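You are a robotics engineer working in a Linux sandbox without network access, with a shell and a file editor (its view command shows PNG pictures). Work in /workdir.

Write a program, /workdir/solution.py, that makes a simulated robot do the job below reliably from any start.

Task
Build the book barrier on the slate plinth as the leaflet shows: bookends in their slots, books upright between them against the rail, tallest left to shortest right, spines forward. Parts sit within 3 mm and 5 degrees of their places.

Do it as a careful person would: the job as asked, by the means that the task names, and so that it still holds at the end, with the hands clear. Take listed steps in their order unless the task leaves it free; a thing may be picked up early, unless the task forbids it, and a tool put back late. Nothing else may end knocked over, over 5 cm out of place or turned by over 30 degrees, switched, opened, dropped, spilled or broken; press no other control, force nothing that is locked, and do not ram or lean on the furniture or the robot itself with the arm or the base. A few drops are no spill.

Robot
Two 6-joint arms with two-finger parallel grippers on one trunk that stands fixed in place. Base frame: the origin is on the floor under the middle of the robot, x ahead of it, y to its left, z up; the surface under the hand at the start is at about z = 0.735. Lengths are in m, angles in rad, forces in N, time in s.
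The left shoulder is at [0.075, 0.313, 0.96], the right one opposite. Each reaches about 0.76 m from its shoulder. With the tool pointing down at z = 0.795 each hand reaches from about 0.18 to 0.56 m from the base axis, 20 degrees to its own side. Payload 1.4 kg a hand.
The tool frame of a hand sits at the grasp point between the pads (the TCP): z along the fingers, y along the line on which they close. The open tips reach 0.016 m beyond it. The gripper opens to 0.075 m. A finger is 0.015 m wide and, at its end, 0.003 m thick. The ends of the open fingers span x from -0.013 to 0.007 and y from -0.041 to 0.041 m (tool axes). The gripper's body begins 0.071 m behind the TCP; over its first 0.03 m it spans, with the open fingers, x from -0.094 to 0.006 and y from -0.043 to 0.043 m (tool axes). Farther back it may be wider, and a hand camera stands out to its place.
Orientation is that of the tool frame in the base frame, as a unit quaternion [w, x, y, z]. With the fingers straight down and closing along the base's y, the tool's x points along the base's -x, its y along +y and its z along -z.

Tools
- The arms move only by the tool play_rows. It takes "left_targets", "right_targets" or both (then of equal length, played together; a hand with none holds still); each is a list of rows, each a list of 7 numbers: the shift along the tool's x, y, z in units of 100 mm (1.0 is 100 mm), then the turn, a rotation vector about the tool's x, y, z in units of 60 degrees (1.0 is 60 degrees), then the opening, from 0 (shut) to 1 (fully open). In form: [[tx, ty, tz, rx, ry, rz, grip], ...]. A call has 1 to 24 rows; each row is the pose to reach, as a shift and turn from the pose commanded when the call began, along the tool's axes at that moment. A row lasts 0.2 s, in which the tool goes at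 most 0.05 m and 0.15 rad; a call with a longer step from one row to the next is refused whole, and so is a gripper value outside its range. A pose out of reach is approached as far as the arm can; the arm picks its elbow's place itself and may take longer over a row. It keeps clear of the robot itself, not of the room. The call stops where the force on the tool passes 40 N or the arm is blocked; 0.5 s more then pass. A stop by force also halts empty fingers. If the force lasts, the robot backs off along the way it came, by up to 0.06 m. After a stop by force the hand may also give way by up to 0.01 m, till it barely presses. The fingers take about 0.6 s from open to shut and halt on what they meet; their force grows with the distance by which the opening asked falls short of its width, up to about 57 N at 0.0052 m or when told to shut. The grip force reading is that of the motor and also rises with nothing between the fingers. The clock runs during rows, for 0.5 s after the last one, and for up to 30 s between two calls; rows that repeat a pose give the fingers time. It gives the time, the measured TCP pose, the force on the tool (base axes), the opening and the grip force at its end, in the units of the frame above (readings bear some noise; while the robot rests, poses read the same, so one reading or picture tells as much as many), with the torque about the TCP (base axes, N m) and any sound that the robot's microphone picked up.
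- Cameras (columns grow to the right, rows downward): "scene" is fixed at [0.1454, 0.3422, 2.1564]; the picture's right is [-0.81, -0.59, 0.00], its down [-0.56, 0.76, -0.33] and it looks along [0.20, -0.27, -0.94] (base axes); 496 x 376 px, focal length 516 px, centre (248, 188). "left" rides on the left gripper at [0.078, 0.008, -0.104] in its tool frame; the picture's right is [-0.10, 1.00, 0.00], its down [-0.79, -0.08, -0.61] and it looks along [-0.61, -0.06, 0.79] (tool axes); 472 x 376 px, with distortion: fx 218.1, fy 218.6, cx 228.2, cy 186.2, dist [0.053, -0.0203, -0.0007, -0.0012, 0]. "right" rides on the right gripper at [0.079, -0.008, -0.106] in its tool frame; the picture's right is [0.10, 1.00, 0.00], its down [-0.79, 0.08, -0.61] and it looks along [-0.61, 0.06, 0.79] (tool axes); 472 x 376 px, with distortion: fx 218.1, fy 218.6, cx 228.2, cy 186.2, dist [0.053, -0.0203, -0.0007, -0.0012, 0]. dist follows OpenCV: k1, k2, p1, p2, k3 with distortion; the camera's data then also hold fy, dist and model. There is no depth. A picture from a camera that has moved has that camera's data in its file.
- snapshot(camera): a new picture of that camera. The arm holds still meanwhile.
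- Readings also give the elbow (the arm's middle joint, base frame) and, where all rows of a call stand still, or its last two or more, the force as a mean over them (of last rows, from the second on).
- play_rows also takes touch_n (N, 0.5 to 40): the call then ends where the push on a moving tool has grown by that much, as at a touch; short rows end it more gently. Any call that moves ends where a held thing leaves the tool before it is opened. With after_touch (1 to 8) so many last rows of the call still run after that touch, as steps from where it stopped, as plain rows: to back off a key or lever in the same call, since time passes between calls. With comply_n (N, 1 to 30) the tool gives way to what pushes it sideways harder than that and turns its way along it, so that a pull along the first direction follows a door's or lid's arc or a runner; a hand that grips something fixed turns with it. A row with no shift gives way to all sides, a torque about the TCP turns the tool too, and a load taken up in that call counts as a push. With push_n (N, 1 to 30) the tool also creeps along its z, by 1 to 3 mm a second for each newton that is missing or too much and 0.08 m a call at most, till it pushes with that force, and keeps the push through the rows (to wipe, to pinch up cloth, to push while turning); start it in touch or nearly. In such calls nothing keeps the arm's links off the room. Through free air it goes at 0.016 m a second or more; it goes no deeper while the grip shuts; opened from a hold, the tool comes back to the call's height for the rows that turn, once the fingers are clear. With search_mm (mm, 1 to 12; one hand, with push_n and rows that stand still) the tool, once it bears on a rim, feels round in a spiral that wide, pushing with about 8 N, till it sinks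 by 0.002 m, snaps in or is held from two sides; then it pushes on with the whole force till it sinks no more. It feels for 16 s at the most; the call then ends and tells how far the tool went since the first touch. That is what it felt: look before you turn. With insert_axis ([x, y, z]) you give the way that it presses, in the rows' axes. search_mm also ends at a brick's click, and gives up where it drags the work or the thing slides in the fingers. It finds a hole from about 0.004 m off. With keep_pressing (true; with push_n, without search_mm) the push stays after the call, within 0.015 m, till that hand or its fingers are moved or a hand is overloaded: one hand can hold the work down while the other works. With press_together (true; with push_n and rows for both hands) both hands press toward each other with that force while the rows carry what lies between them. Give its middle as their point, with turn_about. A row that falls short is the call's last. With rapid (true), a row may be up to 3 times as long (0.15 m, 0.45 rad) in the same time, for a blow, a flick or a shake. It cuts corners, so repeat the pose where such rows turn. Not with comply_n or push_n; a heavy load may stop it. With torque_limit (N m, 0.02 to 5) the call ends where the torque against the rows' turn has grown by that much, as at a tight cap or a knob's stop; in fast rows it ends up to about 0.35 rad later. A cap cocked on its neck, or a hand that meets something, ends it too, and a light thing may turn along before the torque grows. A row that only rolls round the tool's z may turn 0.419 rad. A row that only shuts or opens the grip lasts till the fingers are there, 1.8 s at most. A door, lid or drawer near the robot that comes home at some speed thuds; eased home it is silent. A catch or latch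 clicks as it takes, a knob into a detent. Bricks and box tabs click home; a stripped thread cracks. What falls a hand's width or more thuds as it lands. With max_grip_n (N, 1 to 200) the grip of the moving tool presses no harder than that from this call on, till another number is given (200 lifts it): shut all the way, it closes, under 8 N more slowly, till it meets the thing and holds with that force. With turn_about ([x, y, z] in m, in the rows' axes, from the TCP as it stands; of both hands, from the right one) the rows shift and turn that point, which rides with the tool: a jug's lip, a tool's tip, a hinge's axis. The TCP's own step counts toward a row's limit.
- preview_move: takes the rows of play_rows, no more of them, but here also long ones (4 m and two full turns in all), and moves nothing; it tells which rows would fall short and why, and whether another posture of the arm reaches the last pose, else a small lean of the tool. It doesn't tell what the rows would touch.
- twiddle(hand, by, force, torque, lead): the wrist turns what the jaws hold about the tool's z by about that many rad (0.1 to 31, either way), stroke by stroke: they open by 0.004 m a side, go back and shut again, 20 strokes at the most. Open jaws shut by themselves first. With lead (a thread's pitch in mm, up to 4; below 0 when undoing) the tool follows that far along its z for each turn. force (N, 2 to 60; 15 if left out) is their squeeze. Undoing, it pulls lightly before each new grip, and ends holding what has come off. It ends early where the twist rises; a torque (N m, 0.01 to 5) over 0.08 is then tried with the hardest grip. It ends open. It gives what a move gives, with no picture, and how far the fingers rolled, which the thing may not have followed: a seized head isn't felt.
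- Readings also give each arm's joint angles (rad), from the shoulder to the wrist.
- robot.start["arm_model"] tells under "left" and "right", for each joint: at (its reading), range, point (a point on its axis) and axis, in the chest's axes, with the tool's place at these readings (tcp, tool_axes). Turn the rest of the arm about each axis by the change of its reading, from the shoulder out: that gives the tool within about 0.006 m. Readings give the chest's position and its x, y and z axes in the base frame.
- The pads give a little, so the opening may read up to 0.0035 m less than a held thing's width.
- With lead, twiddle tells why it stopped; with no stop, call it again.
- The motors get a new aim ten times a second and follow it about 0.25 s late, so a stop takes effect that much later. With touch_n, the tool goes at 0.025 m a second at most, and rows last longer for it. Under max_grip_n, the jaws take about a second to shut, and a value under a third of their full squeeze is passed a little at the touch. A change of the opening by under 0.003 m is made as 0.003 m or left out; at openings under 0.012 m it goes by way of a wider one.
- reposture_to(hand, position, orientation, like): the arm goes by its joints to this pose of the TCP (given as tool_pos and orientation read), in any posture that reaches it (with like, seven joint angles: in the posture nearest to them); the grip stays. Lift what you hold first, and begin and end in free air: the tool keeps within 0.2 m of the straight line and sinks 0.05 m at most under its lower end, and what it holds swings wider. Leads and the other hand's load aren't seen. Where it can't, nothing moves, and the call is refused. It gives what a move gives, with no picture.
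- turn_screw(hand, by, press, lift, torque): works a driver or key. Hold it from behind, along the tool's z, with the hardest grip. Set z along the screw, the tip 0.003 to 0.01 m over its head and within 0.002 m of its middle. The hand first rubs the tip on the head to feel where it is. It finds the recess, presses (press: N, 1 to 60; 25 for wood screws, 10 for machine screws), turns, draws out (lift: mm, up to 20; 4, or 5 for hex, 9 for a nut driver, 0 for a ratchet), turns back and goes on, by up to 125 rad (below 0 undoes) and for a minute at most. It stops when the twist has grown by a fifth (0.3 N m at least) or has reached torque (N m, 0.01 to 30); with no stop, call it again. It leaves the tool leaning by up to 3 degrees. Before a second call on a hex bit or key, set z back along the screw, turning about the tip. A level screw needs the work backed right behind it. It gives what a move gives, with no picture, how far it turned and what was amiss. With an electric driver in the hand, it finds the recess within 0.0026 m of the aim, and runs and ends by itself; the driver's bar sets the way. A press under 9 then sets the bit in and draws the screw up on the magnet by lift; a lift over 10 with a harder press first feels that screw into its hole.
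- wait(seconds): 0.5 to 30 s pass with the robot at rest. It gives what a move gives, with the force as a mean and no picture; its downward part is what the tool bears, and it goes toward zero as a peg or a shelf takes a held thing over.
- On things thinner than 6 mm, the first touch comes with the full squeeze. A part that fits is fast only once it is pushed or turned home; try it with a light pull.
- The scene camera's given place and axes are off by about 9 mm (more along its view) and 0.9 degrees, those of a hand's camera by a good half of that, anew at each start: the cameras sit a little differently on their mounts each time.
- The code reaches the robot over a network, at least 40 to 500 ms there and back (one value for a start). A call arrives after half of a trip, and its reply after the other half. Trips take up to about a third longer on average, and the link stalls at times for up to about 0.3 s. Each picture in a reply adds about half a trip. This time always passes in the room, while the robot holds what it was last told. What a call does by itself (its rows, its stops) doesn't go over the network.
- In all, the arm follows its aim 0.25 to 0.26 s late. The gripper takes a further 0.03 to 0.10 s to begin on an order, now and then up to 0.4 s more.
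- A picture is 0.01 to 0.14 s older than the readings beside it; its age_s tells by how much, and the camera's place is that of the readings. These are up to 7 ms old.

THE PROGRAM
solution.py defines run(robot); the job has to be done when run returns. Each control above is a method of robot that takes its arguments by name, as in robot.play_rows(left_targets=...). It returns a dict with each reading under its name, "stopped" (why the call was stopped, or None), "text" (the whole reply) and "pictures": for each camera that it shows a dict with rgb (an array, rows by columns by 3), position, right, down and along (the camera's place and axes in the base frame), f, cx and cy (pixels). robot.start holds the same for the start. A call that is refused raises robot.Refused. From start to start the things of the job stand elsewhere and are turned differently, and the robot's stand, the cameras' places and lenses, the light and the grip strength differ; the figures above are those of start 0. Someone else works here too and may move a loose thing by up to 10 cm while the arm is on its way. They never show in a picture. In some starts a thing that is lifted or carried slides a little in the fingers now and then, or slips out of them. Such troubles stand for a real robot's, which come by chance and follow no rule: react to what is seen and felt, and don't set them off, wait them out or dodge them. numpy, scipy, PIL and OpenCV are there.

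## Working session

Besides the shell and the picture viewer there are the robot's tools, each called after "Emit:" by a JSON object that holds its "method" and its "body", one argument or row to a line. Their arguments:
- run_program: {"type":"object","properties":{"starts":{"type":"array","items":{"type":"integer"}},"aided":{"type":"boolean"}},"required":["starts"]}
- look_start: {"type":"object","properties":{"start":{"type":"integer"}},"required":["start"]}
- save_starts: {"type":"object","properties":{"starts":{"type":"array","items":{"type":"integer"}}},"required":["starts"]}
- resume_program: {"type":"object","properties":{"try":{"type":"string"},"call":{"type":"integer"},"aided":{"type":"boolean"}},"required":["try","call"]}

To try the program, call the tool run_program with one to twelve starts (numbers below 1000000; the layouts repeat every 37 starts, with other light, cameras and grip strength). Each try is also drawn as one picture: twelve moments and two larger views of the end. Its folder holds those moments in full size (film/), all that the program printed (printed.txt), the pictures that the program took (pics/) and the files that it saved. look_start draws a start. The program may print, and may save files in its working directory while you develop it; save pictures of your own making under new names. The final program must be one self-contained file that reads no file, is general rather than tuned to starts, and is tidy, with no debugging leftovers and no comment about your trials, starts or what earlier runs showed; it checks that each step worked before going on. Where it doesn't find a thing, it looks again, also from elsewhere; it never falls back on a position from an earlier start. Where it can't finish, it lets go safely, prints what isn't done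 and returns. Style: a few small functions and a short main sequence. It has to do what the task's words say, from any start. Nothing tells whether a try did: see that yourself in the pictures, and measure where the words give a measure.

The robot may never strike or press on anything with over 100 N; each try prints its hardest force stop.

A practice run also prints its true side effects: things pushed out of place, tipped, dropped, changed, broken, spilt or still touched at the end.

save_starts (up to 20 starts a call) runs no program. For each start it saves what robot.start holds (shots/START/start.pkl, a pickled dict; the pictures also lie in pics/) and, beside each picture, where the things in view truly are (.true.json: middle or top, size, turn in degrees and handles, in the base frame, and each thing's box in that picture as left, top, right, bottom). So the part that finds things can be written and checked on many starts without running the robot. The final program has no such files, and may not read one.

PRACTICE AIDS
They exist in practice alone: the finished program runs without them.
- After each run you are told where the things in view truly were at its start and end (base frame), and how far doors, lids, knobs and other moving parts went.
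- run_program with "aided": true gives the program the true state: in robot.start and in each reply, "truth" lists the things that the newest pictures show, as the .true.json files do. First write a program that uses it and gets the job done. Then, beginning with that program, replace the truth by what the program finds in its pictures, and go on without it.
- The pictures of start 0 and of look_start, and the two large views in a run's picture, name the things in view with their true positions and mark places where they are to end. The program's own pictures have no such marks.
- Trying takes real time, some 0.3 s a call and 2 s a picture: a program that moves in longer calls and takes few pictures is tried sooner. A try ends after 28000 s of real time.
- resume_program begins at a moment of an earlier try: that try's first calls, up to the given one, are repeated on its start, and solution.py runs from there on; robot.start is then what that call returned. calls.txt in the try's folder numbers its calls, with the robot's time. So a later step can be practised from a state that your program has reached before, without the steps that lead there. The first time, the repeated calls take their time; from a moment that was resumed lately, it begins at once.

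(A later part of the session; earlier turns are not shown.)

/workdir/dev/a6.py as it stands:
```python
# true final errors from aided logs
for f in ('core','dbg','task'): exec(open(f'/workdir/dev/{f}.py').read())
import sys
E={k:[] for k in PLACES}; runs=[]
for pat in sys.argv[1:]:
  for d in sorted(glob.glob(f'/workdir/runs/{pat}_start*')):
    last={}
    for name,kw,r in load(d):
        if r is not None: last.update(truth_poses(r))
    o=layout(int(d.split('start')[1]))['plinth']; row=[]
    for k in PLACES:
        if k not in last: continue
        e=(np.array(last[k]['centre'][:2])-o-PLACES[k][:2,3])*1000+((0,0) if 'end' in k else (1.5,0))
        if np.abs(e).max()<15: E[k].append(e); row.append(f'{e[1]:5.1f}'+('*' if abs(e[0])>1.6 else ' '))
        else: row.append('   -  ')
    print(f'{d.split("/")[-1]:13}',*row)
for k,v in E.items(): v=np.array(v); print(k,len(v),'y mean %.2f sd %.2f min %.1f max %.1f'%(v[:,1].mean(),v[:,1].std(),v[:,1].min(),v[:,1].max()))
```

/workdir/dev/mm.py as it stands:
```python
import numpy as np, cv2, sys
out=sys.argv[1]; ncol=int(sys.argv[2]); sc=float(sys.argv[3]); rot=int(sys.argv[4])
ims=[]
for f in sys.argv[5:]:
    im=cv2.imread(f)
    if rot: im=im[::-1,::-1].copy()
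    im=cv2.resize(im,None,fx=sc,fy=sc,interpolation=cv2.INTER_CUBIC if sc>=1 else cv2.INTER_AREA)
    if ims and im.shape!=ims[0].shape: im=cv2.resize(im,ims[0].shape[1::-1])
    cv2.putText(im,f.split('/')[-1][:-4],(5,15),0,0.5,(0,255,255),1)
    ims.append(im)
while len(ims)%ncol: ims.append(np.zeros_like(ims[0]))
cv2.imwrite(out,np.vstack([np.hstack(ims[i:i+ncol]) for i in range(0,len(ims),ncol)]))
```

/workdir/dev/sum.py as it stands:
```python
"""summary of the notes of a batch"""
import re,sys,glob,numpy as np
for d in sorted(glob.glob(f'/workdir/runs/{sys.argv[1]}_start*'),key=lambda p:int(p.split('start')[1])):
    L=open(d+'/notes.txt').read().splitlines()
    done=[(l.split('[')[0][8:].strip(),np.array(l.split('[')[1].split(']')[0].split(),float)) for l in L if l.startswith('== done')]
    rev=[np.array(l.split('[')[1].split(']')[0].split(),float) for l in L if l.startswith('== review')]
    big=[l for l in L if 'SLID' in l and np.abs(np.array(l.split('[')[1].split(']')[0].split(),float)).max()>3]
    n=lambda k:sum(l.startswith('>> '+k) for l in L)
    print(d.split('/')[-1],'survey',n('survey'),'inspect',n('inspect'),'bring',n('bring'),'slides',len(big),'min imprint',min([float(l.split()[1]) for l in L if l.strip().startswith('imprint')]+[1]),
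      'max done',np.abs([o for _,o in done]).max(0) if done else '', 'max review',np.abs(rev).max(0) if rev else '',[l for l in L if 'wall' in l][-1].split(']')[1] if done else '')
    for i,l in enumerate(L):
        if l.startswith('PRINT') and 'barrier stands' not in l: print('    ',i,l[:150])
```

Emit:
{"method": "run_program", "body": {
  "starts": [36,37,59,41,42,43,44,45,46,47,48,49],
  "aided": true
}}

```text
start 36: the program ran to its end; ended at 763 s after 553 calls; force stops 0; side effects: none; picture: runs/028_start36/film.png
truly, at the start (base frame, m): granite bookend middle [0.6, 0.334, 0.826], turned -90.0 degrees; granite bookend middle [0.6, -0.206, 0.826], turned -90.0 degrees; black pocket book middle [0.437, -0.199, 0.837], turned -90.0 degrees; white pocket book middle [0.437, 0.388, 0.833], turned -90.0 degrees; green pocket book middle [0.437, -0.321, 0.829], turned -90.0 degrees; yellow pocket book middle [0.437, 0.266, 0.825], turned -90.0 degrees; blue pocket book middle [0.425, 0.449, 0.821], turned -90.0 degrees; pink pocket book middle [0.425, -0.26, 0.817], turned -90.0 degrees; brown pocket book middle [0.425, 0.327, 0.813], turned -90.0 degrees; orange pocket book middle [0.425, -0.138, 0.809], turned -90.0 degrees
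truly, at the end (base frame, m): granite bookend middle [0.425, 0.184, 0.837], turned -90.0 degrees; granite bookend middle [0.425, -0.055, 0.837], turned -90.0 degrees; black pocket book middle [0.428, 0.159, 0.861], turned -90.0 degrees; white pocket book middle [0.428, 0.129, 0.857], turned -90.0 degrees; green pocket book middle [0.428, 0.102, 0.853], turned -90.0 degrees; yellow pocket book middle [0.428, 0.075, 0.849], turned -90.0 degrees; blue pocket book middle [0.428, 0.048, 0.845], turned -90.0 degrees; pink pocket book middle [0.428, 0.022, 0.841], turned -90.0 degrees; brown pocket book middle [0.428, -0.004, 0.837], turned -90.0 degrees; orange pocket book middle [0.428, -0.032, 0.833], turned -90.0 degrees; slate plinth middle [0.43, 0.064, 0.77], turned -90.0 degrees
truly, parts that move: brown shipping box left bottom flap turns from 90 (shut) to 0 (open) degrees: 0 at the start, 0 to 0 on the way, 0 at the end; brown shipping box front bottom flap turns from 90 (shut) to 0 (open) degrees: 0 at the start, 0 to 0 on the way, 0 at the end
Starting over with the brown: stopped in row 4 (left hand): the held thing left the tool; the commanded pose is now the measured one.
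The barrier stands; all parts are in place.

start 37: the program ran to its end; ended at 825 s after 508 calls; force stops 0; side effects: none; picture: runs/028_start37/film.png
truly, at the start (base frame, m): granite bookend middle [0.6, 0.284, 0.826], turned -90.0 degrees; granite bookend middle [0.6, -0.256, 0.826], turned -90.0 degrees; black pocket book middle [0.437, -0.249, 0.837], turned -90.0 degrees; white pocket book middle [0.437, 0.338, 0.833], turned -90.0 degrees; green pocket book middle [0.437, -0.371, 0.829], turned -90.0 degrees; yellow pocket book middle [0.437, 0.216, 0.825], turned -90.0 degrees; blue pocket book middle [0.425, 0.399, 0.821], turned -90.0 degrees; pink pocket book middle [0.425, -0.31, 0.817], turned -90.0 degrees; brown pocket book middle [0.425, 0.277, 0.813], turned -90.0 degrees; orange pocket book middle [0.425, -0.188, 0.809], turned -90.0 degrees
truly, at the end (base frame, m): granite bookend middle [0.426, 0.133, 0.837], turned -90.0 degrees; granite bookend middle [0.425, -0.105, 0.837], turned -90.0 degrees; black pocket book middle [0.428, 0.108, 0.861], turned -90.0 degrees; white pocket book middle [0.428, 0.079, 0.857], turned -90.0 degrees; green pocket book middle [0.428, 0.052, 0.853], turned -90.0 degrees; yellow pocket book middle [0.428, 0.025, 0.849], turned -90.0 degrees; blue pocket book middle [0.428, -0.002, 0.845], turned -90.0 degrees; pink pocket book middle [0.428, -0.028, 0.841], turned -90.0 degrees; brown pocket book middle [0.428, -0.054, 0.837], turned -90.0 degrees; orange pocket book middle [0.428, -0.083, 0.833], turned -90.0 degrees
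truly, parts that move: brown shipping box left bottom flap turns from 90 (shut) to 0 (open) degrees: 0 at the start, 0 to 0 on the way, 0 at the end
Not seen in place: brown.

start 59: the program ran to its end; ended at 955 s after 609 calls; force stops 0; side effects: none; picture: runs/028_start59/film.png
truly, at the start (base frame, m): granite bookend middle [0.65, 0.334, 0.826], turned -90.0 degrees; granite bookend middle [0.65, -0.206, 0.826], turned -90.0 degrees; black pocket book middle [0.487, -0.199, 0.837], turned -90.0 degrees; white pocket book middle [0.487, 0.388, 0.833], turned -90.0 degrees; green pocket book middle [0.487, -0.321, 0.829], turned -90.0 degrees; yellow pocket book middle [0.487, 0.266, 0.825], turned -90.0 degrees; blue pocket book middle [0.475, 0.449, 0.821], turned -90.0 degrees; pink pocket book middle [0.475, -0.26, 0.817], turned -90.0 degrees; brown pocket book middle [0.475, 0.327, 0.813], turned -90.0 degrees; orange pocket book middle [0.475, -0.138, 0.809], turned -90.0 degrees; brown shipping box back bottom flap middle [0.411, -0.241, 0.612], turned to 0.0 degrees (shut 90.0, open 0.0)
truly, at the end (base frame, m): granite bookend middle [0.475, 0.183, 0.837], turned -90.0 degrees; granite bookend middle [0.475, -0.055, 0.837], turned -90.0 degrees; black pocket book middle [0.478, 0.159, 0.861], turned -90.0 degrees; white pocket book middle [0.478, 0.13, 0.857], turned -90.0 degrees; green pocket book middle [0.478, 0.103, 0.853], turned -90.0 degrees; yellow pocket book middle [0.478, 0.074, 0.849], turned -90.0 degrees; blue pocket book middle [0.478, 0.047, 0.845], turned -90.0 degrees; pink pocket book middle [0.478, 0.021, 0.841], turned -90.0 degrees; brown pocket book middle [0.478, -0.005, 0.837],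 turned -90.0 degrees; orange pocket book middle [0.478, -0.033, 0.833], turned -90.0 degrees; slate plinth middle [0.48, 0.064, 0.77], turned -90.0 degrees
truly, parts that move: brown shipping box back bottom flap turns from 90 (shut) to 0 (open) degrees: 0 at the start, 0 to 0 on the way, 0 at the end; brown shipping box left bottom flap turns from 90 (shut) to 0 (open) degrees: 0 at the start, 0 to 0 on the way, 0 at the end; brown shipping box front bottom flap turns from 90 (shut) to 0 (open) degrees: 0 at the start, 0 to 0 on the way, 0 at the end
The barrier stands; all parts are in place.

start 41: the program ran to its end; ended at 660 s after 478 calls; force stops 0; side effects: none; picture: runs/028_start41/film.png
truly, at the start (base frame, m): granite bookend middle [0.6, 0.334, 0.826], turned -90.0 degrees; granite bookend middle [0.6, -0.206, 0.826], turned -90.0 degrees; black pocket book middle [0.437, -0.199, 0.837], turned -90.0 degrees; white pocket book middle [0.437, 0.388, 0.833], turned -90.0 degrees; green pocket book middle [0.437, -0.321, 0.829], turned -90.0 degrees; yellow pocket book middle [0.437, 0.266, 0.825], turned -90.0 degrees; blue pocket book middle [0.425, 0.449, 0.821], turned -90.0 degrees; pink pocket book middle [0.425, -0.26, 0.817], turned -90.0 degrees; brown pocket book middle [0.425, 0.327, 0.813], turned -90.0 degrees; orange pocket book middle [0.425, -0.138, 0.809], turned -90.0 degrees; brown shipping box back bottom flap middle [0.361, -0.241, 0.612], turned to 0.0 degrees (shut 90.0, open 0.0)
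truly, at the end (base frame, m): granite bookend middle [0.425, 0.184, 0.837], turned -90.0 degrees; granite bookend middle [0.425, -0.055, 0.837], turned -90.0 degrees; black pocket book middle [0.428, 0.159, 0.861], turned -90.0 degrees; white pocket book middle [0.428, 0.128, 0.857], turned -90.0 degrees; green pocket book middle [0.428, 0.101, 0.853], turned -90.0 degrees; yellow pocket book middle [0.428, 0.074, 0.849], turned -90.0 degrees; blue pocket book middle [0.428, 0.046, 0.845], turned -90.0 degrees; pink pocket book middle [0.428, 0.021, 0.841], turned -90.0 degrees; brown pocket book middle [0.428, -0.005, 0.837], turned -90.0 degrees; orange pocket book middle [0.428, -0.032, 0.833], turned -90.0 degrees; slate plinth middle [0.43, 0.064, 0.77], turned -90.0 degrees; brown shipping box back bottom flap middle [0.361, -0.241, 0.612], turned to 0.0 degrees (shut 90.0, open 0.0)
truly, parts that move: brown shipping box back bottom flap turns from 90 (shut) to 0 (open) degrees: 0 at the start, 0 to 0 on the way, 0 at the end; brown shipping box left bottom flap turns from 90 (shut) to 0 (open) degrees: 0 at the start, 0 to 0 on the way, 0 at the end; brown shipping box front bottom flap turns from 90 (shut) to 0 (open) degrees: 0 at the start, 0 to 0 on the way, 0 at the end
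The barrier stands; all parts are in place.

start 42: the program ran to its end; ended at 813 s after 646 calls; force stops 0; side effects: none; picture: runs/028_start42/film.png
truly, at the start (base frame, m): granite bookend middle [0.6, 0.334, 0.826], turned -90.0 degrees; granite bookend middle [0.6, -0.206, 0.826], turned -90.0 degrees; black pocket book middle [0.437, -0.199, 0.837], turned -90.0 degrees; white pocket book middle [0.437, 0.388, 0.833], turned -90.0 degrees; green pocket book middle [0.437, -0.321, 0.829], turned -90.0 degrees; yellow pocket book middle [0.437, 0.266, 0.825], turned -90.0 degrees; blue pocket book middle [0.425, 0.449, 0.821], turned -90.0 degrees; pink pocket book middle [0.425, -0.26, 0.817], turned -90.0 degrees; brown pocket book middle [0.425, 0.327, 0.813], turned -90.0 degrees; orange pocket book middle [0.425, -0.138, 0.809], turned -90.0 degrees; brown shipping box back bottom flap middle [0.361, -0.241, 0.612], turned to 0.0 degrees (shut 90.0, open 0.0)
truly, at the end (base frame, m): granite bookend middle [0.425, 0.183, 0.837], turned -90.0 degrees; granite bookend middle [0.425, -0.055, 0.837], turned -90.0 degrees; black pocket book middle [0.428, 0.158, 0.861], turned -90.0 degrees; white pocket book middle [0.428, 0.129, 0.857], turned -90.0 degrees; green pocket book middle [0.428, 0.101, 0.853], turned -90.0 degrees; yellow pocket book middle [0.428, 0.075, 0.849], turned -90.0 degrees; blue pocket book middle [0.428, 0.048, 0.845], turned -90.0 degrees; pink pocket book middle [0.428, 0.02, 0.841], turned -90.0 degrees; brown pocket book middle [0.428, -0.005, 0.837], turned -90.0 degrees; orange pocket book middle [0.428, -0.032, 0.833], turned -90.0 degrees; slate plinth middle [0.43, 0.064, 0.77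], turned -90.0 degrees; old mobile phone middle [0.376, 0.209, 0.619], turned 0.0 degrees; brown shipping box back bottom flap middle [0.361, -0.241, 0.612], turned to 0.0 degrees (shut 90.0, open 0.0)
truly, parts that move: brown shipping box back bottom flap turns from 90 (shut) to 0 (open) degrees: 0 at the start, 0 to 0 on the way, 0 at the end; brown shipping box left bottom flap turns from 90 (shut) to 0 (open) degrees: 0 at the start, 0 to 0 on the way, 0 at the end; brown shipping box front bottom flap turns from 90 (shut) to 0 (open) degrees: 0 at the start, 0 to 0 on the way, 0 at the end
The barrier stands; all parts are in place.

start 43: the program ran to its end; ended at 669 s after 468 calls; force stops 0; side effects: none; picture: runs/028_start43/film.png
truly, at the start (base frame, m): granite bookend middle [0.6, 0.334, 0.826], turned -90.0 degrees; granite bookend middle [0.6, -0.206, 0.826], turned -90.0 degrees; black pocket book middle [0.437, -0.199, 0.837], turned -90.0 degrees; white pocket book middle [0.437, 0.388, 0.833], turned -90.0 degrees; green pocket book middle [0.437, -0.321, 0.829], turned -90.0 degrees; yellow pocket book middle [0.437, 0.266, 0.825], turned -90.0 degrees; blue pocket book middle [0.425, 0.449, 0.821], turned -90.0 degrees; pink pocket book middle [0.425, -0.26, 0.817], turned -90.0 degrees; brown pocket book middle [0.425, 0.327, 0.813], turned -90.0 degrees; orange pocket book middle [0.425, -0.138, 0.809], turned -90.0 degrees; slate plinth middle [0.43, 0.064, 0.77], turned -90.0 degrees; green project board middle [0.505, 0.064, 0.745], turned -90.0 degrees; brown shipping box back bottom flap middle [0.361, -0.241, 0.612], turned to 0.0 degrees (shut 90.0, open 0.0); old mobile phone middle [0.376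, 0.209, 0.619], turned 0.0 degrees; small brown board middle [0.458, 0.299, 0.604], turned 0.0 degrees
truly, at the end (base frame, m): granite bookend middle [0.425, 0.183, 0.837], turned -90.0 degrees; granite bookend middle [0.425, -0.056, 0.837], turned -90.0 degrees; black pocket book middle [0.428, 0.158, 0.861], turned -90.0 degrees; white pocket book middle [0.428, 0.128, 0.857], turned -90.0 degrees; green pocket book middle [0.428, 0.101, 0.853], turned -90.0 degrees; yellow pocket book middle [0.428, 0.075, 0.849], turned -90.0 degrees; blue pocket book middle [0.428, 0.047, 0.845], turned -90.0 degrees; pink pocket book middle [0.428, 0.021, 0.841], turned -90.0 degrees; brown pocket book middle [0.428, -0.005, 0.837], turned -90.0 degrees; orange pocket book middle [0.428, -0.031, 0.833], turned -90.0 degrees; slate plinth middle [0.43, 0.064, 0.77], turned -90.0 degrees; brown shipping box back bottom flap middle [0.361, -0.241, 0.612], turned to 0.0 degrees (shut 90.0, open 0.0); old mobile phone middle [0.376, 0.209, 0.619], turned 0.0 degrees
truly, parts that move: brown shipping box back bottom flap turns from 90 (shut) to 0 (open) degrees: 0 at the start, 0 to 0 on the way, 0 at the end; brown shipping box left bottom flap turns from 90 (shut) to 0 (open) degrees: 0 at the start, 0 to 0 on the way, 0 at the end
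The barrier stands; all parts are in place.

start 44: the program ran to its end; ended at 992 s after 692 calls; force stops 0; side effects: none; picture: runs/028_start44/film.png
truly, at the start (base frame, m): granite bookend middle [0.6, 0.334, 0.826], turned -90.0 degrees; granite bookend middle [0.6, -0.206, 0.826], turned -90.0 degrees; black pocket book middle [0.437, -0.199, 0.837], turned -90.0 degrees; white pocket book middle [0.437, 0.388, 0.833], turned -90.0 degrees; green pocket book middle [0.437, -0.321, 0.829], turned -90.0 degrees; yellow pocket book middle [0.437, 0.266, 0.825], turned -90.0 degrees; blue pocket book middle [0.425, 0.449, 0.821], turned -90.0 degrees; pink pocket book middle [0.425, -0.26, 0.817], turned -90.0 degrees; brown pocket book middle [0.425, 0.327, 0.813], turned -90.0 degrees; orange pocket book middle [0.425, -0.138, 0.809], turned -90.0 degrees; brown shipping box back bottom flap middle [0.361, -0.241, 0.612], turned to 0.0 degrees (shut 90.0, open 0.0)
truly, at the end (base frame, m): granite bookend middle [0.425, 0.183, 0.837], turned -90.0 degrees; granite bookend middle [0.425, -0.056, 0.837], turned -90.0 degrees; black pocket book middle [0.428, 0.158, 0.861], turned -90.0 degrees; white pocket book middle [0.428, 0.129, 0.857], turned -90.0 degrees; green pocket book middle [0.428, 0.102, 0.853], turned -90.0 degrees; yellow pocket book middle [0.428, 0.075, 0.849], turned -91.0 degrees; blue pocket book middle [0.428, 0.047, 0.845], turned -90.0 degrees; pink pocket book middle [0.428, 0.021, 0.841], turned -90.0 degrees; brown pocket book middle [0.428, -0.006, 0.837], turned -90.0 degrees; orange pocket book middle [0.428, -0.031, 0.833], turned -90.0 degrees; slate plinth middle [0.43, 0.064, 0.77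], turned -90.0 degrees; brown shipping box back bottom flap middle [0.361, -0.241, 0.612], turned to 0.0 degrees (shut 90.0, open 0.0)
truly, parts that move: brown shipping box back bottom flap turns from 90 (shut) to 0 (open) degrees: 0 at the start, 0 to 0 on the way, 0 at the end; brown shipping box left bottom flap turns from 90 (shut) to 0 (open) degrees: 0 at the start, 0 to 0 on the way, 0 at the end; brown shipping box front bottom flap turns from 90 (shut) to 0 (open) degrees: 0 at the start, 0 to 0 on the way, 0 at the end
Starting over with the white: the white has slipped in the fingers.
Starting over with the white: stopped in row 5 (left hand): the held thing left the tool; the commanded pose is now the measured one.
Starting over with the blue: stopped in row 17 (left hand): the held thing left the tool; the commanded pose is now the measured one.
Starting over with the blue: the blue has slipped in the fingers.
The barrier stands; all parts are in place.

start 45: the program ran to its end; ended at 1266 s after 963 calls; force stops 0; side effects: none; picture: runs/028_start45/film.png
truly, at the start (base frame, m): granite bookend middle [0.6, 0.334, 0.826], turned -90.0 degrees; granite bookend middle [0.6, -0.206, 0.826], turned -90.0 degrees; black pocket book middle [0.437, -0.199, 0.837], turned -90.0 degrees; white pocket book middle [0.437, 0.388, 0.833], turned -90.0 degrees; green pocket book middle [0.437, -0.321, 0.829], turned -90.0 degrees; yellow pocket book middle [0.437, 0.266, 0.825], turned -90.0 degrees; blue pocket book middle [0.425, 0.449, 0.821], turned -90.0 degrees; pink pocket book middle [0.425, -0.26, 0.817], turned -90.0 degrees; brown pocket book middle [0.425, 0.327, 0.813], turned -90.0 degrees; orange pocket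 book middle [0.425, -0.138, 0.809], turned -90.0 degrees; brown shipping box back bottom flap middle [0.361, -0.241, 0.612], turned to 0.0 degrees (shut 90.0, open 0.0)
truly, at the end (base frame, m): granite bookend middle [0.425, 0.183, 0.837], turned -90.0 degrees; granite bookend middle [0.545, -0.287, 0.756], turned 23.0 degrees; black pocket book middle [0.428, 0.158, 0.861], turned -90.0 degrees; white pocket book middle [0.428, 0.129, 0.857], turned -90.0 degrees; green pocket book middle [0.428, 0.101, 0.853], turned -90.0 degrees; yellow pocket book middle [0.428, 0.074, 0.849], turned -90.0 degrees; blue pocket book middle [0.428, 0.046, 0.845], turned -90.0 degrees; pink pocket book middle [0.428, 0.021, 0.841], turned -90.0 degrees; brown pocket book middle [0.428, -0.006, 0.837], turned -90.0 degrees; orange pocket book middle [0.428, -0.033, 0.833], turned -90.0 degrees; slate plinth middle [0.43, 0.064, 0.77], turned -90.0 degrees
truly, parts that move: brown shipping box back bottom flap turns from 90 (shut) to 0 (open) degrees: 0 at the start, 0 to 0 on the way, 0 at the end; brown shipping box left bottom flap turns from 90 (shut) to 0 (open) degrees: 0 at the start, 0 to 0 on the way, 0 at the end; brown shipping box front bottom flap turns from 90 (shut) to 0 (open) degrees: 0 at the start, 0 to 0 on the way, 0 at the end
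Starting over with the green: the green has slipped in the fingers.
Starting over with the yellow: the left arm is held back.
Starting over with the yellow: the yellow is not where it was.
Starting over with the brown: stopped in row 7 (left hand): the held thing left the tool; the commanded pose is now the measured one.
Starting over with the right bookend: stopped in row 7 (right hand): the held thing left the tool; the commanded pose is now the measured one.
Starting over with the right bookend: cannot find the right bookend.
Starting over with the right bookend: cannot find the right bookend.
Starting over with the right bookend: cannot find the right bookend.
Starting over with the right bookend: cannot find the right bookend.
Starting over with the right bookend: cannot find the right bookend.
Stopped: the right bookend could not be placed.
Not seen in place: right bookend.

start 46: the program ran to its end; ended at 786 s after 476 calls; force stops 0; side effects: none; picture: runs/028_start46/film.png
truly, at the start (base frame, m): granite bookend middle [0.65, 0.284, 0.826], turned -90.0 degrees; granite bookend middle [0.65, -0.256, 0.826], turned -90.0 degrees; black pocket book middle [0.487, -0.249, 0.837], turned -90.0 degrees; white pocket book middle [0.487, 0.338, 0.833], turned -90.0 degrees; green pocket book middle [0.487, -0.371, 0.829], turned -90.0 degrees; yellow pocket book middle [0.487, 0.216, 0.825], turned -90.0 degrees; blue pocket book middle [0.475, 0.399, 0.821], turned -90.0 degrees; pink pocket book middle [0.475, -0.31, 0.817], turned -90.0 degrees; brown pocket book middle [0.475, 0.277, 0.813], turned -90.0 degrees; orange pocket book middle [0.475, -0.188, 0.809], turned -90.0 degrees
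truly, at the end (base frame, m): granite bookend middle [0.475, 0.133, 0.837], turned -90.0 degrees; granite bookend middle [0.475, -0.105, 0.837], turned -90.0 degrees; black pocket book middle [0.478, 0.108, 0.861], turned -90.0 degrees; white pocket book middle [0.478, 0.079, 0.857], turned -90.0 degrees; green pocket book middle [0.478, 0.051, 0.853], turned -90.0 degrees; yellow pocket book middle [0.478, 0.024, 0.849], turned -90.0 degrees; blue pocket book middle [0.478, -0.003, 0.845], turned -90.0 degrees; pink pocket book middle [0.478, -0.029, 0.841], turned -90.0 degrees; brown pocket book middle [0.478, -0.055, 0.837], turned -90.0 degrees; orange pocket book middle [0.478, -0.082, 0.833], turned -90.0 degrees
truly, parts that move: brown shipping box left bottom flap turns from 90 (shut) to 0 (open) degrees: 0 at the start, 0 to 0 on the way, 0 at the end; brown shipping box left wall turns from 90 (shut) to 0 (open) degrees: 2 at the start, 2 to 2 on the way, 2 at the end; brown shipping box front bottom flap turns from 90 (shut) to 0 (open) degrees: 0 at the start, 0 to 0 on the way, 0 at the end; brown shipping box back bottom flap turns from 90 (shut) to 0 (open) degrees: 0 at the start, 0 to 0 on the way, 0 at the end
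The barrier stands; all parts are in place.

start 47: the program ran to its end; ended at 803 s after 487 calls; force stops 0; side effects: none; picture: runs/028_start47/film.png
truly, at the start (base frame, m): granite bookend middle [0.6, 0.284, 0.826], turned -90.0 degrees; granite bookend middle [0.6, -0.256, 0.826], turned -90.0 degrees; black pocket book middle [0.437, -0.249, 0.837], turned -90.0 degrees; white pocket book middle [0.437, 0.338, 0.833], turned -90.0 degrees; green pocket book middle [0.437, -0.371, 0.829], turned -90.0 degrees; yellow pocket book middle [0.437, 0.216, 0.825], turned -90.0 degrees; blue pocket book middle [0.425, 0.399, 0.821], turned -90.0 degrees; pink pocket book middle [0.425, -0.31, 0.817], turned -90.0 degrees; brown pocket book middle [0.425, 0.277, 0.813], turned -90.0 degrees; orange pocket book middle [0.425, -0.188, 0.809], turned -90.0 degrees
truly, at the end (base frame, m): granite bookend middle [0.425, 0.133, 0.837], turned -90.0 degrees; granite bookend middle [0.425, -0.105, 0.837], turned -90.0 degrees; black pocket book middle [0.428, 0.109, 0.861], turned -90.0 degrees; white pocket book middle [0.428, 0.079, 0.857], turned -90.0 degrees; green pocket book middle [0.428, 0.051, 0.853], turned -90.0 degrees; yellow pocket book middle [0.428, 0.024, 0.849], turned -90.0 degrees; blue pocket book middle [0.428, -0.002, 0.845], turned -90.0 degrees; pink pocket book middle [0.428, -0.028, 0.841], turned -90.0 degrees; brown pocket book middle [0.428, -0.055, 0.837], turned -90.0 degrees; orange pocket book middle [0.428, -0.083, 0.833], turned -90.0 degrees
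truly, parts that move: brown shipping box left bottom flap turns from 90 (shut) to 0 (open) degrees: 0 at the start, 0 to 0 on the way, 0 at the end
The barrier stands; all parts are in place.

start 48: the program ran to its end; ended at 735 s after 546 calls; force stops 0; side effects: none; picture: runs/028_start48/film.png
truly, at the start (base frame, m): granite bookend middle [0.6, 0.334, 0.826], turned -90.0 degrees; granite bookend middle [0.6, -0.206, 0.826], turned -90.0 degrees; black pocket book middle [0.437, -0.199, 0.837], turned -90.0 degrees; white pocket book middle [0.437, 0.388, 0.833], turned -90.0 degrees; green pocket book middle [0.437, -0.321, 0.829], turned -90.0 degrees; yellow pocket book middle [0.437, 0.266, 0.825], turned -90.0 degrees; blue pocket book middle [0.425, 0.449, 0.821], turned -90.0 degrees; pink pocket book middle [0.425, -0.26, 0.817], turned -90.0 degrees; brown pocket book middle [0.425, 0.327, 0.813], turned -90.0 degrees; orange pocket book middle [0.425, -0.138, 0.809], turned -90.0 degrees
truly, at the end (base frame, m): granite bookend middle [0.425, 0.183, 0.837], turned -90.0 degrees; granite bookend middle [0.425, -0.055, 0.837], turned -90.0 degrees; black pocket book middle [0.428, 0.158, 0.861], turned -91.0 degrees; white pocket book middle [0.428, 0.129, 0.857], turned -90.0 degrees; green pocket book middle [0.428, 0.101, 0.853], turned -90.0 degrees; yellow pocket book middle [0.428, 0.075, 0.849], turned -90.0 degrees; blue pocket book middle [0.428, 0.047, 0.845], turned -90.0 degrees; pink pocket book middle [0.428, 0.021, 0.841], turned -90.0 degrees; brown pocket book middle [0.428, -0.006, 0.837], turned -90.0 degrees; orange pocket book middle [0.428, -0.033, 0.833], turned -90.0 degrees;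 slate plinth middle [0.43, 0.064, 0.77], turned -90.0 degrees
truly, parts that move: brown shipping box left bottom flap turns from 90 (shut) to 0 (open) degrees: 0 at the start, 0 to 0 on the way, 0 at the end; brown shipping box front bottom flap turns from 90 (shut) to 0 (open) degrees: 0 at the start, 0 to 0 on the way, 0 at the end
The barrier stands; all parts are in place.

start 49: the program ran to its end; ended at 797 s after 565 calls; force stops 0; side effects: none; picture: runs/028_start49/film.png
truly, at the start (base frame, m): granite bookend middle [0.6, 0.334, 0.826], turned -90.0 degrees; granite bookend middle [0.6, -0.206, 0.826], turned -90.0 degrees; black pocket book middle [0.437, -0.199, 0.837], turned -90.0 degrees; white pocket book middle [0.437, 0.388, 0.833], turned -90.0 degrees; green pocket book middle [0.437, -0.321, 0.829], turned -90.0 degrees; yellow pocket book middle [0.437, 0.266, 0.825], turned -90.0 degrees; blue pocket book middle [0.425, 0.449, 0.821], turned -90.0 degrees; pink pocket book middle [0.425, -0.26, 0.817], turned -90.0 degrees; brown pocket book middle [0.425, 0.327, 0.813], turned -90.0 degrees; orange pocket book middle [0.425, -0.138, 0.809], turned -90.0 degrees
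truly, at the end (base frame, m): granite bookend middle [0.425, 0.184, 0.837], turned -90.0 degrees; granite bookend middle [0.425, -0.055, 0.837], turned -90.0 degrees; black pocket book middle [0.428, 0.159, 0.861], turned -90.0 degrees; white pocket book middle [0.428, 0.129, 0.857], turned -90.0 degrees; green pocket book middle [0.428, 0.102, 0.853], turned -90.0 degrees; yellow pocket book middle [0.428, 0.074, 0.849], turned -90.0 degrees; blue pocket book middle [0.428, 0.046, 0.845], turned -90.0 degrees; pink pocket book middle [0.428, 0.02, 0.841], turned -90.0 degrees; brown pocket book middle [0.428, -0.005, 0.837], turned -90.0 degrees; orange pocket book middle [0.428, -0.033, 0.833], turned -90.0 degrees; slate plinth middle [0.43, 0.064, 0.77], turned -90.0 degrees
truly, parts that move: brown shipping box left bottom flap turns from 90 (shut) to 0 (open) degrees: 0 at the start, 0 to 0 on the way, 0 at the end; brown shipping box front bottom flap turns from 90 (shut) to 0 (open) degrees: 0 at the start, 0 to 0 on the way, 0 at the end
Starting over with the white: the white has slipped in the fingers.
The barrier stands; all parts are in place.
```

```bash
cd /workdir && python dev/sum.py 028 | cut -c1-200; python dev/a6.py 028 | tail -15; grep -n "right bookend\|^#.* r at" runs/028_start45/notes.txt | awk -F: '$1>1100' | grep -n -B22 -A6 "left the tool" | tail -50 | cut -c1-190
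```

```text
028_start36 survey 1 inspect 13 bring 11 slides 0 min imprint 0.87 max done [0.2 0.7 0.9 0.4 0.2 0.3] max review [1.3 2.7 0.7 0.1 0.5 0.3]  cpu 135 wall 1025
     707 PRINT Starting over with the brown: stopped in row 4 (left hand): the held thing left the tool; the commanded pose is now the measured one.
028_start37 survey 1 inspect 12 bring 10 slides 3 min imprint 0.55 max done [0.2 1.  1.  0.2 0.5 0.3] max review [2.5 3.1 1.  0.1 0.5 0.4]  cpu 127 wall 1072
     1000 PRINT Not seen in place: brown.
028_start41 survey 1 inspect 12 bring 10 slides 0 min imprint 0.93 max done [0.2 1.3 0.8 0.4 0.5 0.2] max review [1.3 1.7 0.9 0.1 0.5 0.6]  cpu 123 wall 929
028_start42 survey 1 inspect 12 bring 10 slides 0 min imprint 0.82 max done [0.2 1.4 0.6 0.3 0.6 0. ] max review [1.2 1.7 1.3 0.1 0.5 0.8]  cpu 148 wall 1108
028_start43 survey 1 inspect 12 bring 10 slides 0 min imprint 0.86 max done [0.1 1.1 0.4 0.2 0.1 0.2] max review [1.3 1.8 0.9 0.1 0.5 0.3]  cpu 123 wall 934
028_start44 survey 2 inspect 17 bring 13 slides 6 min imprint 0.24 max done [0.2 0.5 0.9 0.1 0.4 0.1] max review [1.3 1.8 0.9 0.  0.5 0.5]  cpu 168 wall 1240
     217 PRINT Starting over with the white: the white has slipped in the fingers.
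     250 PRINT Starting over with the white: stopped in row 5 (left hand): the held thing left the tool; the commanded pose is now the measured one.
     562 PRINT Starting over with the blue: stopped in row 17 (left hand): the held thing left the tool; the commanded pose is now the measured one.
     655 PRINT Starting over with the blue: the blue has slipped in the fingers.
028_start45 survey 20 inspect 34 bring 13 slides 3 min imprint 0.09 max done [0.  0.9 0.5 0.1 0.3 0.2] max review   cpu 125 wall 960
     341 PRINT Starting over with the green: the green has slipped in the fingers.
     463 PRINT Starting over with the yellow: the left arm is held back.
     481 PRINT Starting over with the yellow: the yellow is not where it was.
     747 PRINT Starting over with the brown: stopped in row 7 (left hand): the held thing left the tool; the commanded pose is now the measured one.
     977 PRINT Starting over with the right bookend: stopped in row 7 (right hand): the held thing left the tool; the commanded pose is now the measured one.
     1099 PRINT Starting over with the right bookend: cannot find the right bookend.
     1240 PRINT Starting over with the right bookend: cannot find the right bookend.
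     1362 PRINT Starting over with the right bookend: cannot find the right bookend.
     1481 PRINT Starting over with the right bookend: cannot find the right bookend.
     1618 PRINT Starting over with the right bookend: cannot find the right bookend.
     1620 PRINT Stopped: the right bookend could not be placed.
     1623 PRINT Not seen in place: right bookend.
028_start46 survey 1 inspect 13 bring 10 slides 0 min imprint 0.8 max done [0.  0.9 1.2 0.3 0.5 0.3] max review [1.3 1.6 0.8 0.2 0.5 0.7]  cpu 121 wall 1024
028_start47 survey 1 inspect 12 bring 10 slides 0 min imprint 0.84 max done [0.1 1.5 0.8 0.3 0.2 0.4] max review [1.7 1.8 0.9 0.1 0.6 0.4]  cpu 118 wall 1056
028_start48 survey 2 inspect 12 bring 10 slides 4 min imprint 0.63 max done [0.2 1.  0.8 0.4 0.4 0.3] max review [1.3 1.4 1.  0.1 0.5 0.2]  cpu 134 wall 1040
028_start49 survey 1 inspect 13 bring 11 slides 2 min imprint 0.17 max done [0.1 1.7 0.7 0.2 0.4 0.3] max review [1.3 1.8 1.  0.1 0.6 0.6]  cpu 140 wall 1068
     295 PRINT Starting over with the white: the white has slipped in the fingers.
028_start59 survey 1 inspect 12 bring 10 slides 0 min imprint 0.95 max done [0.1 0.8 0.5 0.2 0.4 0.3] max review [1.  2.5 1.1 0.  0.5 0.5]  cpu 146 wall 1160
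028_start46    -0.4   -0.2    0.0    0.2    0.4    0.1    0.8    1.0    0.7    0.4 
028_start47    -0.4    0.8    0.0    0.2    0.4    1.1    1.8    1.0   -0.3    0.4 
028_start48    -0.4   -0.2    0.0    0.2    1.4    0.1    0.8    0.0   -0.3    0.4 
028_start49     0.6    0.8    0.0    1.2    0.4   -0.9   -0.2    1.0   -0.3    0.4 
028_start59    -0.4    0.8    1.0    2.2    0.4    0.1    0.8    1.0   -0.3    0.4 
left bookend 12 y mean -0.15 sd 0.43 min -0.4 max 0.6
black 12 y mean 0.22 sd 0.49 min -0.2 max 0.8
white 12 y mean -0.08 sd 0.49 min -1.0 max 1.0
green 12 y mean 0.70 sd 0.65 min 0.2 max 2.2
yellow 12 y mean 0.90 sd 0.50 min 0.4 max 1.4
blue 12 y mean 0.18 sd 0.76 min -0.9 max 1.1
pink 12 y mean 0.88 sd 0.64 min -0.2 max 1.8
brown 12 y mean 0.92 sd 0.64 min 0.0 max 2.0
orange 12 y mean 0.37 sd 0.75 min -0.3 max 1.7
right bookend 11 y mean 0.22 sd 0.39 min -0.6 max 0.4
```

View /workdir/runs/028_start45/film.png

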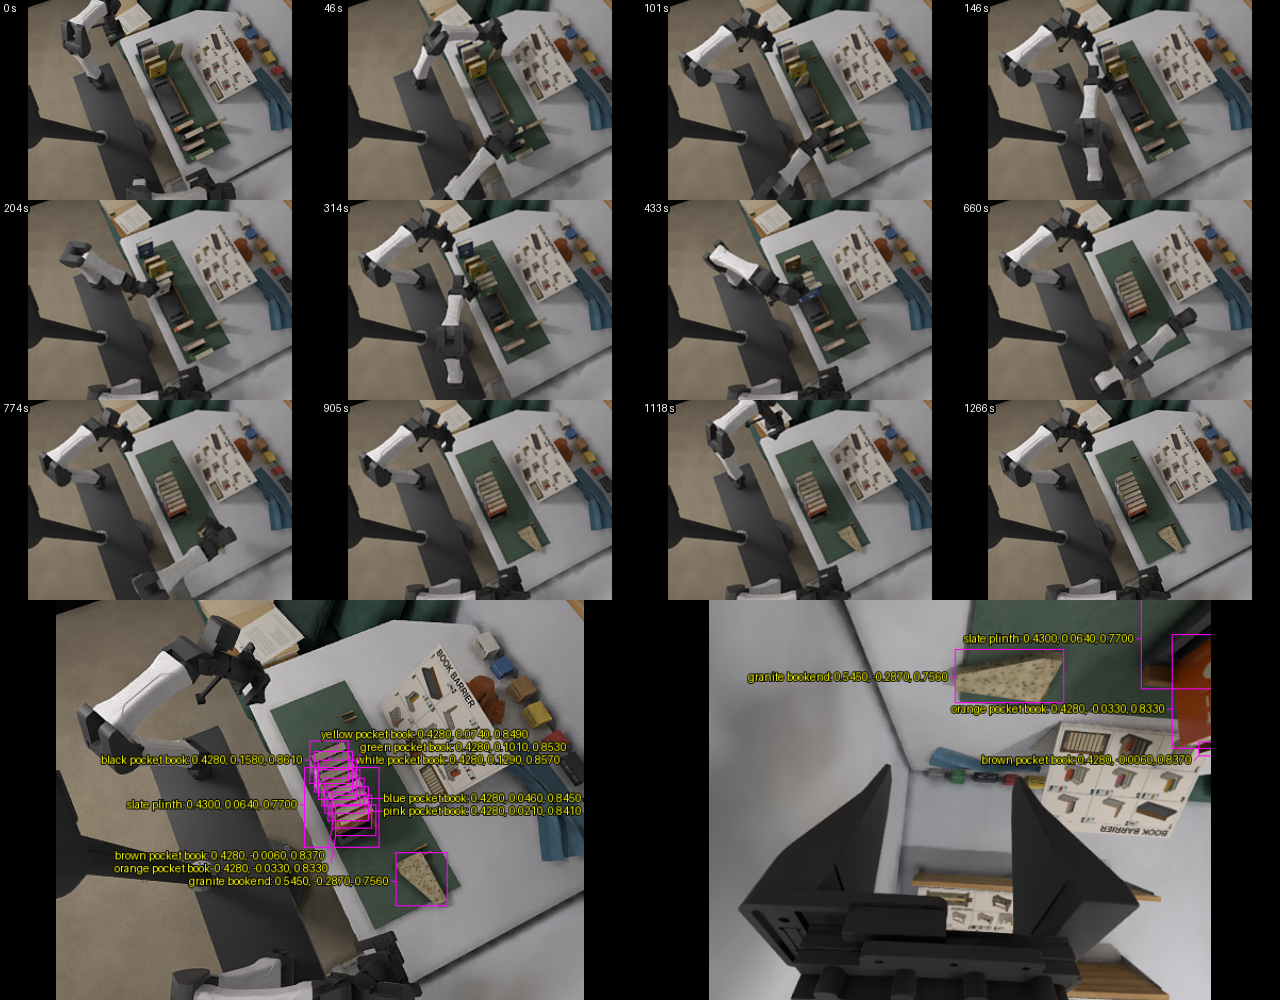

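```bash
cd /workdir && sed -n 948,980p runs/028_start45/notes.txt | cut -c1-200; echo; sed -n 450,490p runs/028_start45/notes.txt | cut -c1-200
```

```text
#488 r at [ 298.6 -379.4 1028.8] err [-1.4  0.6 -1.2] [-0.5 -0.7 -0.4] F [-0.5  1.1 -1.5] g 0.0751
>> inspect right bookend
#489 r at [ 552.1 -263.6  955.7] err [-1.1 -4.2  1.7] [-0.1 -0.4 -1. ] F [-1.6  0.2  0.3] g 0.0751
#490 look right placed=True plih:40/0.70/0.36 orae:22/0.05/0.16 rigd:108/0.90/0.77
      right bookend: est [ 169.5 -271.4   82.5] rot [ 0.   0.  -0.1]  true [ 170. -270.   82.] yaw 0.0 tilt 0  diff [-0.5 -1.4  0.5]
>> grip_end right bookend
#491 r at [ 572.9 -212.1  922.8] err [-1.3 -2.8  0.8] [-0.4 -0.3 -0.3] F [-1.4 -0.1 -0.1] g 0.0751
#492 r at [ 576.1 -211.8  919.2] err [ 1.9 -2.5  5.2] [-0.2 -0.9 -0.3] F [ 0.6 -0.9  0.7] g 0.0751
#493 r at [ 574.2 -210.4  913.2] err [-0.  -1.1 -0.8] [-0.1  0.1 -0.3] F [-0.9 -0.1  0.3] g 0.0751
#494 look right placed=False rigd:85/0.92/0.68
      right bookend: est [ 169.7 -271.    82.5] rot [ 0.   0.  -0.1]  true [ 170. -270.   82.] yaw 0.0 tilt 0  diff [-0.3 -1.   0.5]
#495 r at [ 611.5 -209.6  902.6] err [ 0.1 -0.8  2.6] [-0.1 -0.6 -0.4] F [-0.9 -0.4 -0.3] g 0.0401
#496 r at [ 611.4 -209.5  900.9] err [ 0.  -0.8  0.9] [-0.1 -0.2 -0.2] F [-0.7  0.2  0.3] g 0.0401
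>> pick_up right bookend
#497 r at [ 611.6 -209.3  900.5]  F [-0.2 -0.4  1.2] g 0.0177
#498 look right placed=False rigd:67/0.95/0.68?
      right bookend: est [ 170.4 -271.5   83.3] rot [-0.1  0.   0.2]  true [ 170. -269.   83.] yaw 0.0 tilt 1  diff [ 0.4 -2.5  0.3]
#499 r at [ 610.8 -209.9  911. ] err [-1.  -0.9 -6.4] [-0.1  0.5 -0.2] F [-0.9  0.8 -5.3] g 0.0177
      imprint 0.97 
#500 look right placed=False rigd:67/0.97/0.69?
      right bookend: est [ 169.1 -272.3   93.3] rot [-0.2  0.5  0.1]  true [ 167. -269.   90.] yaw 0.0 tilt 1  diff [ 2.1 -3.3  3.3]
>> insert right bookend
>> bring right bookend
#501 r at [ 610.4 -209.9  920.3] err [-0.4 -0.  -5.8] [-0.3  0.1  0. ] F [-0.3 -0.6 -4.8] g 0.0177
      imprint 0.97 
#502 look right placed=False rigd:66/0.98/0.73?
      right bookend: est [ 168.6 -272.6  102.6] rot [-0.5  0.7  0.1]  true [ 167. -270.  100.] yaw 0.0 tilt 1  diff [ 1.6 -2.6  2.6]
#503 r at [ 548.  -180.6  958. ] err [128.8 -33.5  31.8] [ 1.4 -6.4 -0.2] F [2.1 0.8 0.8] g 0.0 stopped in row 7 (right hand): the held thing left the tool; the commanded pose is now the measured one
!! bring stopped in row 7 (right hand): the held thing left the tool; the commanded pose is now the measured one
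!! insert stopped in row 7 (right hand): the held thing left the tool; the commanded pose is now the measured one
PRINT Starting over with the right bookend: stopped in row 7 (right hand): the held thing left the tool; the commanded pose is now the measured one.
>> put_back right bookend
>> let_go right bookend

>> pick_up yellow
#237 l at [381.2 263.4 852.2]  F [ 0.4  0.2 -0.5] g 0.0238
#238 look left placed=True plih:89/0.50/0.45 blak:85/0.23/0.43 yelw:75/0.92/0.50? blue:62/0.97/0.73 bron:150/0.70/0.58 lefd:110/0.83/0.56
      yellow: est [  9.3 202.1  81.1] rot [-0.  -0.1 -0.1]  true [  7. 202.  81.] yaw 0.0 tilt 0  diff [2.3 0.1 0.1]
#239 l at [381.6 262.9 868.3] err [ 0.1 -0.  -0.3] [-0.  -0.1  0.1] F [ 0.2 -0.3 -2.9] g 0.0238
      imprint 1.00 
#240 look left placed=True plih:92/0.47/0.44 blak:116/0.39/0.46 whie:20/0.98/0.03 yelw:75/0.93/0.56? blue:57/0.96/0.68 bron:138/0.74/0.61 lefd:119/0.86/0.58
      yellow: est [  8.6 201.8  95.3] rot [-0.  -0.  -0.1]  true [  7. 201.  96.] yaw 0.0 tilt 0  diff [ 1.6  0.8 -0.7]
>> bring yellow
#241 l at [390.6 261.3 913.3] err [ 9.9 -1.4 11.2] [-0.4 -2.8  0.1] F [-1.2 -0.4 -0.4] g 0.0238
#242 l at [390.1 260.9 912.9] err [ 9.3 -1.8 10.8] [-0.5 -2.8  0. ] F [-0.4  0.3 -0.1] g 0.0238
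#243 l at [389.7 260.7 912.5] err [ 8.9 -2.  10.4] [-0.5 -2.7  0. ] F [ 0.3 -0.1  2.2] g 0.0238
#244 l at [389.6 261.4 912. ] err [ 8.9 -1.3  9.9] [-0.6 -2.6  0.2] F [-0.3  1.1  2.8] g 0.0238
!! bring the left arm is held back
PRINT Starting over with the yellow: the left arm is held back.
>> put_back yellow
#245 l at [418.3 260.  901.2] err [37.  -3.6 48.4] [ -0.8 -11.4   0.4] F [-4.5  0.3 12.3] g 0.0238
#246 l at [419.7 260.4 903.7] err [1.4 0.4 2.5] [ 0.1 -0.5  0.2] F [-0.2 -0.8  0. ] g 0.0238
>> let_go yellow
#247 l at [419.5 260.6 903.3]  F [0.7 0.2 0. ] g 0.0398
#248 l at [418.7 261.2 942.2] err [-0.8  0.6 -2.4] [0.1 0.4 0.1] F [-0.3  0.  -0.7] g 0.0398
#249 l at [ 299.9  379.7 1029.6] err [-0.1 -0.3 -0.4] [ 0.  -0.2  0.1] F [ 0.6  0.7 -0.8] g 0.0748
>> inspect yellow
#250 l at [404.6 260.  967.2] err [-0.4 -0.1 -1.8] [ 0.  -0.1  0. ] F [-1.7 -0.6 -1.8] g 0.0748
#251 look left placed=True plih:42/0.70/0.60 blak:123/0.59/0.55 whie:55/0.70/0.41 gren:24/0.81/0.05 yelw:125/0.66/0.65 blue:61/0.79/0.48 bron:116/0.86/0.62 lefd:102/0.76/0.66
      yellow: est [ 57.8 200.2  81. ] rot [0.  0.  0.9]  true [ 21. 199.  81.] yaw 1.0 tilt 0  diff [36.8  1.2 -0. ]
#252 l at [396.8 259.4 922.8] err [ 1.  -0.4 -1.1] [ 0.   0.5 -0.2] F [1.4 0.4 0.4] g 0.0748
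#253 l at [397.3 259.5 866.4] err [ 1.5 -0.3  2.4] [-0.1 -0.5 -0.2] F [0.8 0.1 0.9] g 0.0398
>> grip_book yellow
#254 look left placed=True plih:78/0.37/0.40 blak:86/0.16/0.57 yelw:143/0.47/0.45? blue:56/0.97/0.66 bron:138/0.55/0.61 lefd:125/0.85/0.67
      yellow: est [ 57.8 200.2  81. ] rot [0.  0.  0.9]  true [ 21. 199.  81.] yaw 1.0 tilt 0  diff [36.8  1.2 -0. ]
!! grip_book the yellow is not where it was
PRINT Starting over with the yellow: the yellow is not where it was.
#255 l at [396.4 260.  943.5] err [-0.6  0.1 -2.6] [ 0.1  0.6 -0.1] F [ 0.5  0.6 -0.5] g 0.0398
#256 l at [ 299.2  379.8 1028.2] err [-0.8 -0.2 -1.8] [0.2 0.2 0.1] F [ 0.1 -0.2 -0.5] g 0.0748
>> inspect yellow
#257 l at [391.6 261.2 969.4] err [-2.1 -0.5  0.4] [-0.1 -0.1 -0.1] F [-0.7  0.  -0.3] g 0.0748
#258 look left placed=True plih:46/0.78/0.63 blak:136/0.59/0.56 whie:82/0.67/0.44 gren:37/0.63/0.31 yelw:123/0.73/0.71 blue:71/0.78/0.50 bron:115/0.85/0.67 lefd:97/0.74/0.65
      yellow: est [ 22.3 199.3  81. ] rot [0.  0.  0.3]  true [ 21. 199.  81.] yaw 1.0 tilt 0  diff [ 1.3  0.3 -0. ]
#259 l at [359.6 260.  923.5] err [-0.7  0.4 -0.5] [ 0.1  0.3 -0. ] F [0.2 0.  1.3] g 0.0748
#260 l at [362.4 259.1 866.6] err [ 2.1 -0.5  2.6] [-0.1 -0.5 -0.1] F [-0.2  0.5  0.1] g 0.0398
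```

```bash
cd /workdir && ls runs/028_start45/v49*.jpg runs/028_start45/v5[0-3]*.jpg | tr '\n' ' '; python dev/mm.py view/a.jpg 2 0.9 0 runs/028_start45/v490.jpg runs/028_start45/v494.jpg $(ls runs/028_start45/v5*.jpg | sed -n '3p;4p')
```

```text
runs/028_start45/v490.jpg runs/028_start45/v494.jpg runs/028_start45/v498.jpg runs/028_start45/v500.jpg runs/028_start45/v502.jpg runs/028_start45/v507.jpg runs/028_start45/v509.jpg runs/028_start45/v511.jpg runs/028_start45/v515.jpg runs/028_start45/v517.jpg runs/028_start45/v519.jpg runs/028_start45/v521.jpg runs/028_start45/v523.jpg runs/028_start45/v525.jpg runs/028_start45/v527.jpg runs/028_start45/v529.jpg runs/028_start45/v531.jpg runs/028_start45/v533.jpg runs/028_start45/v535.jpg runs/028_start45/v539.jpg 
```

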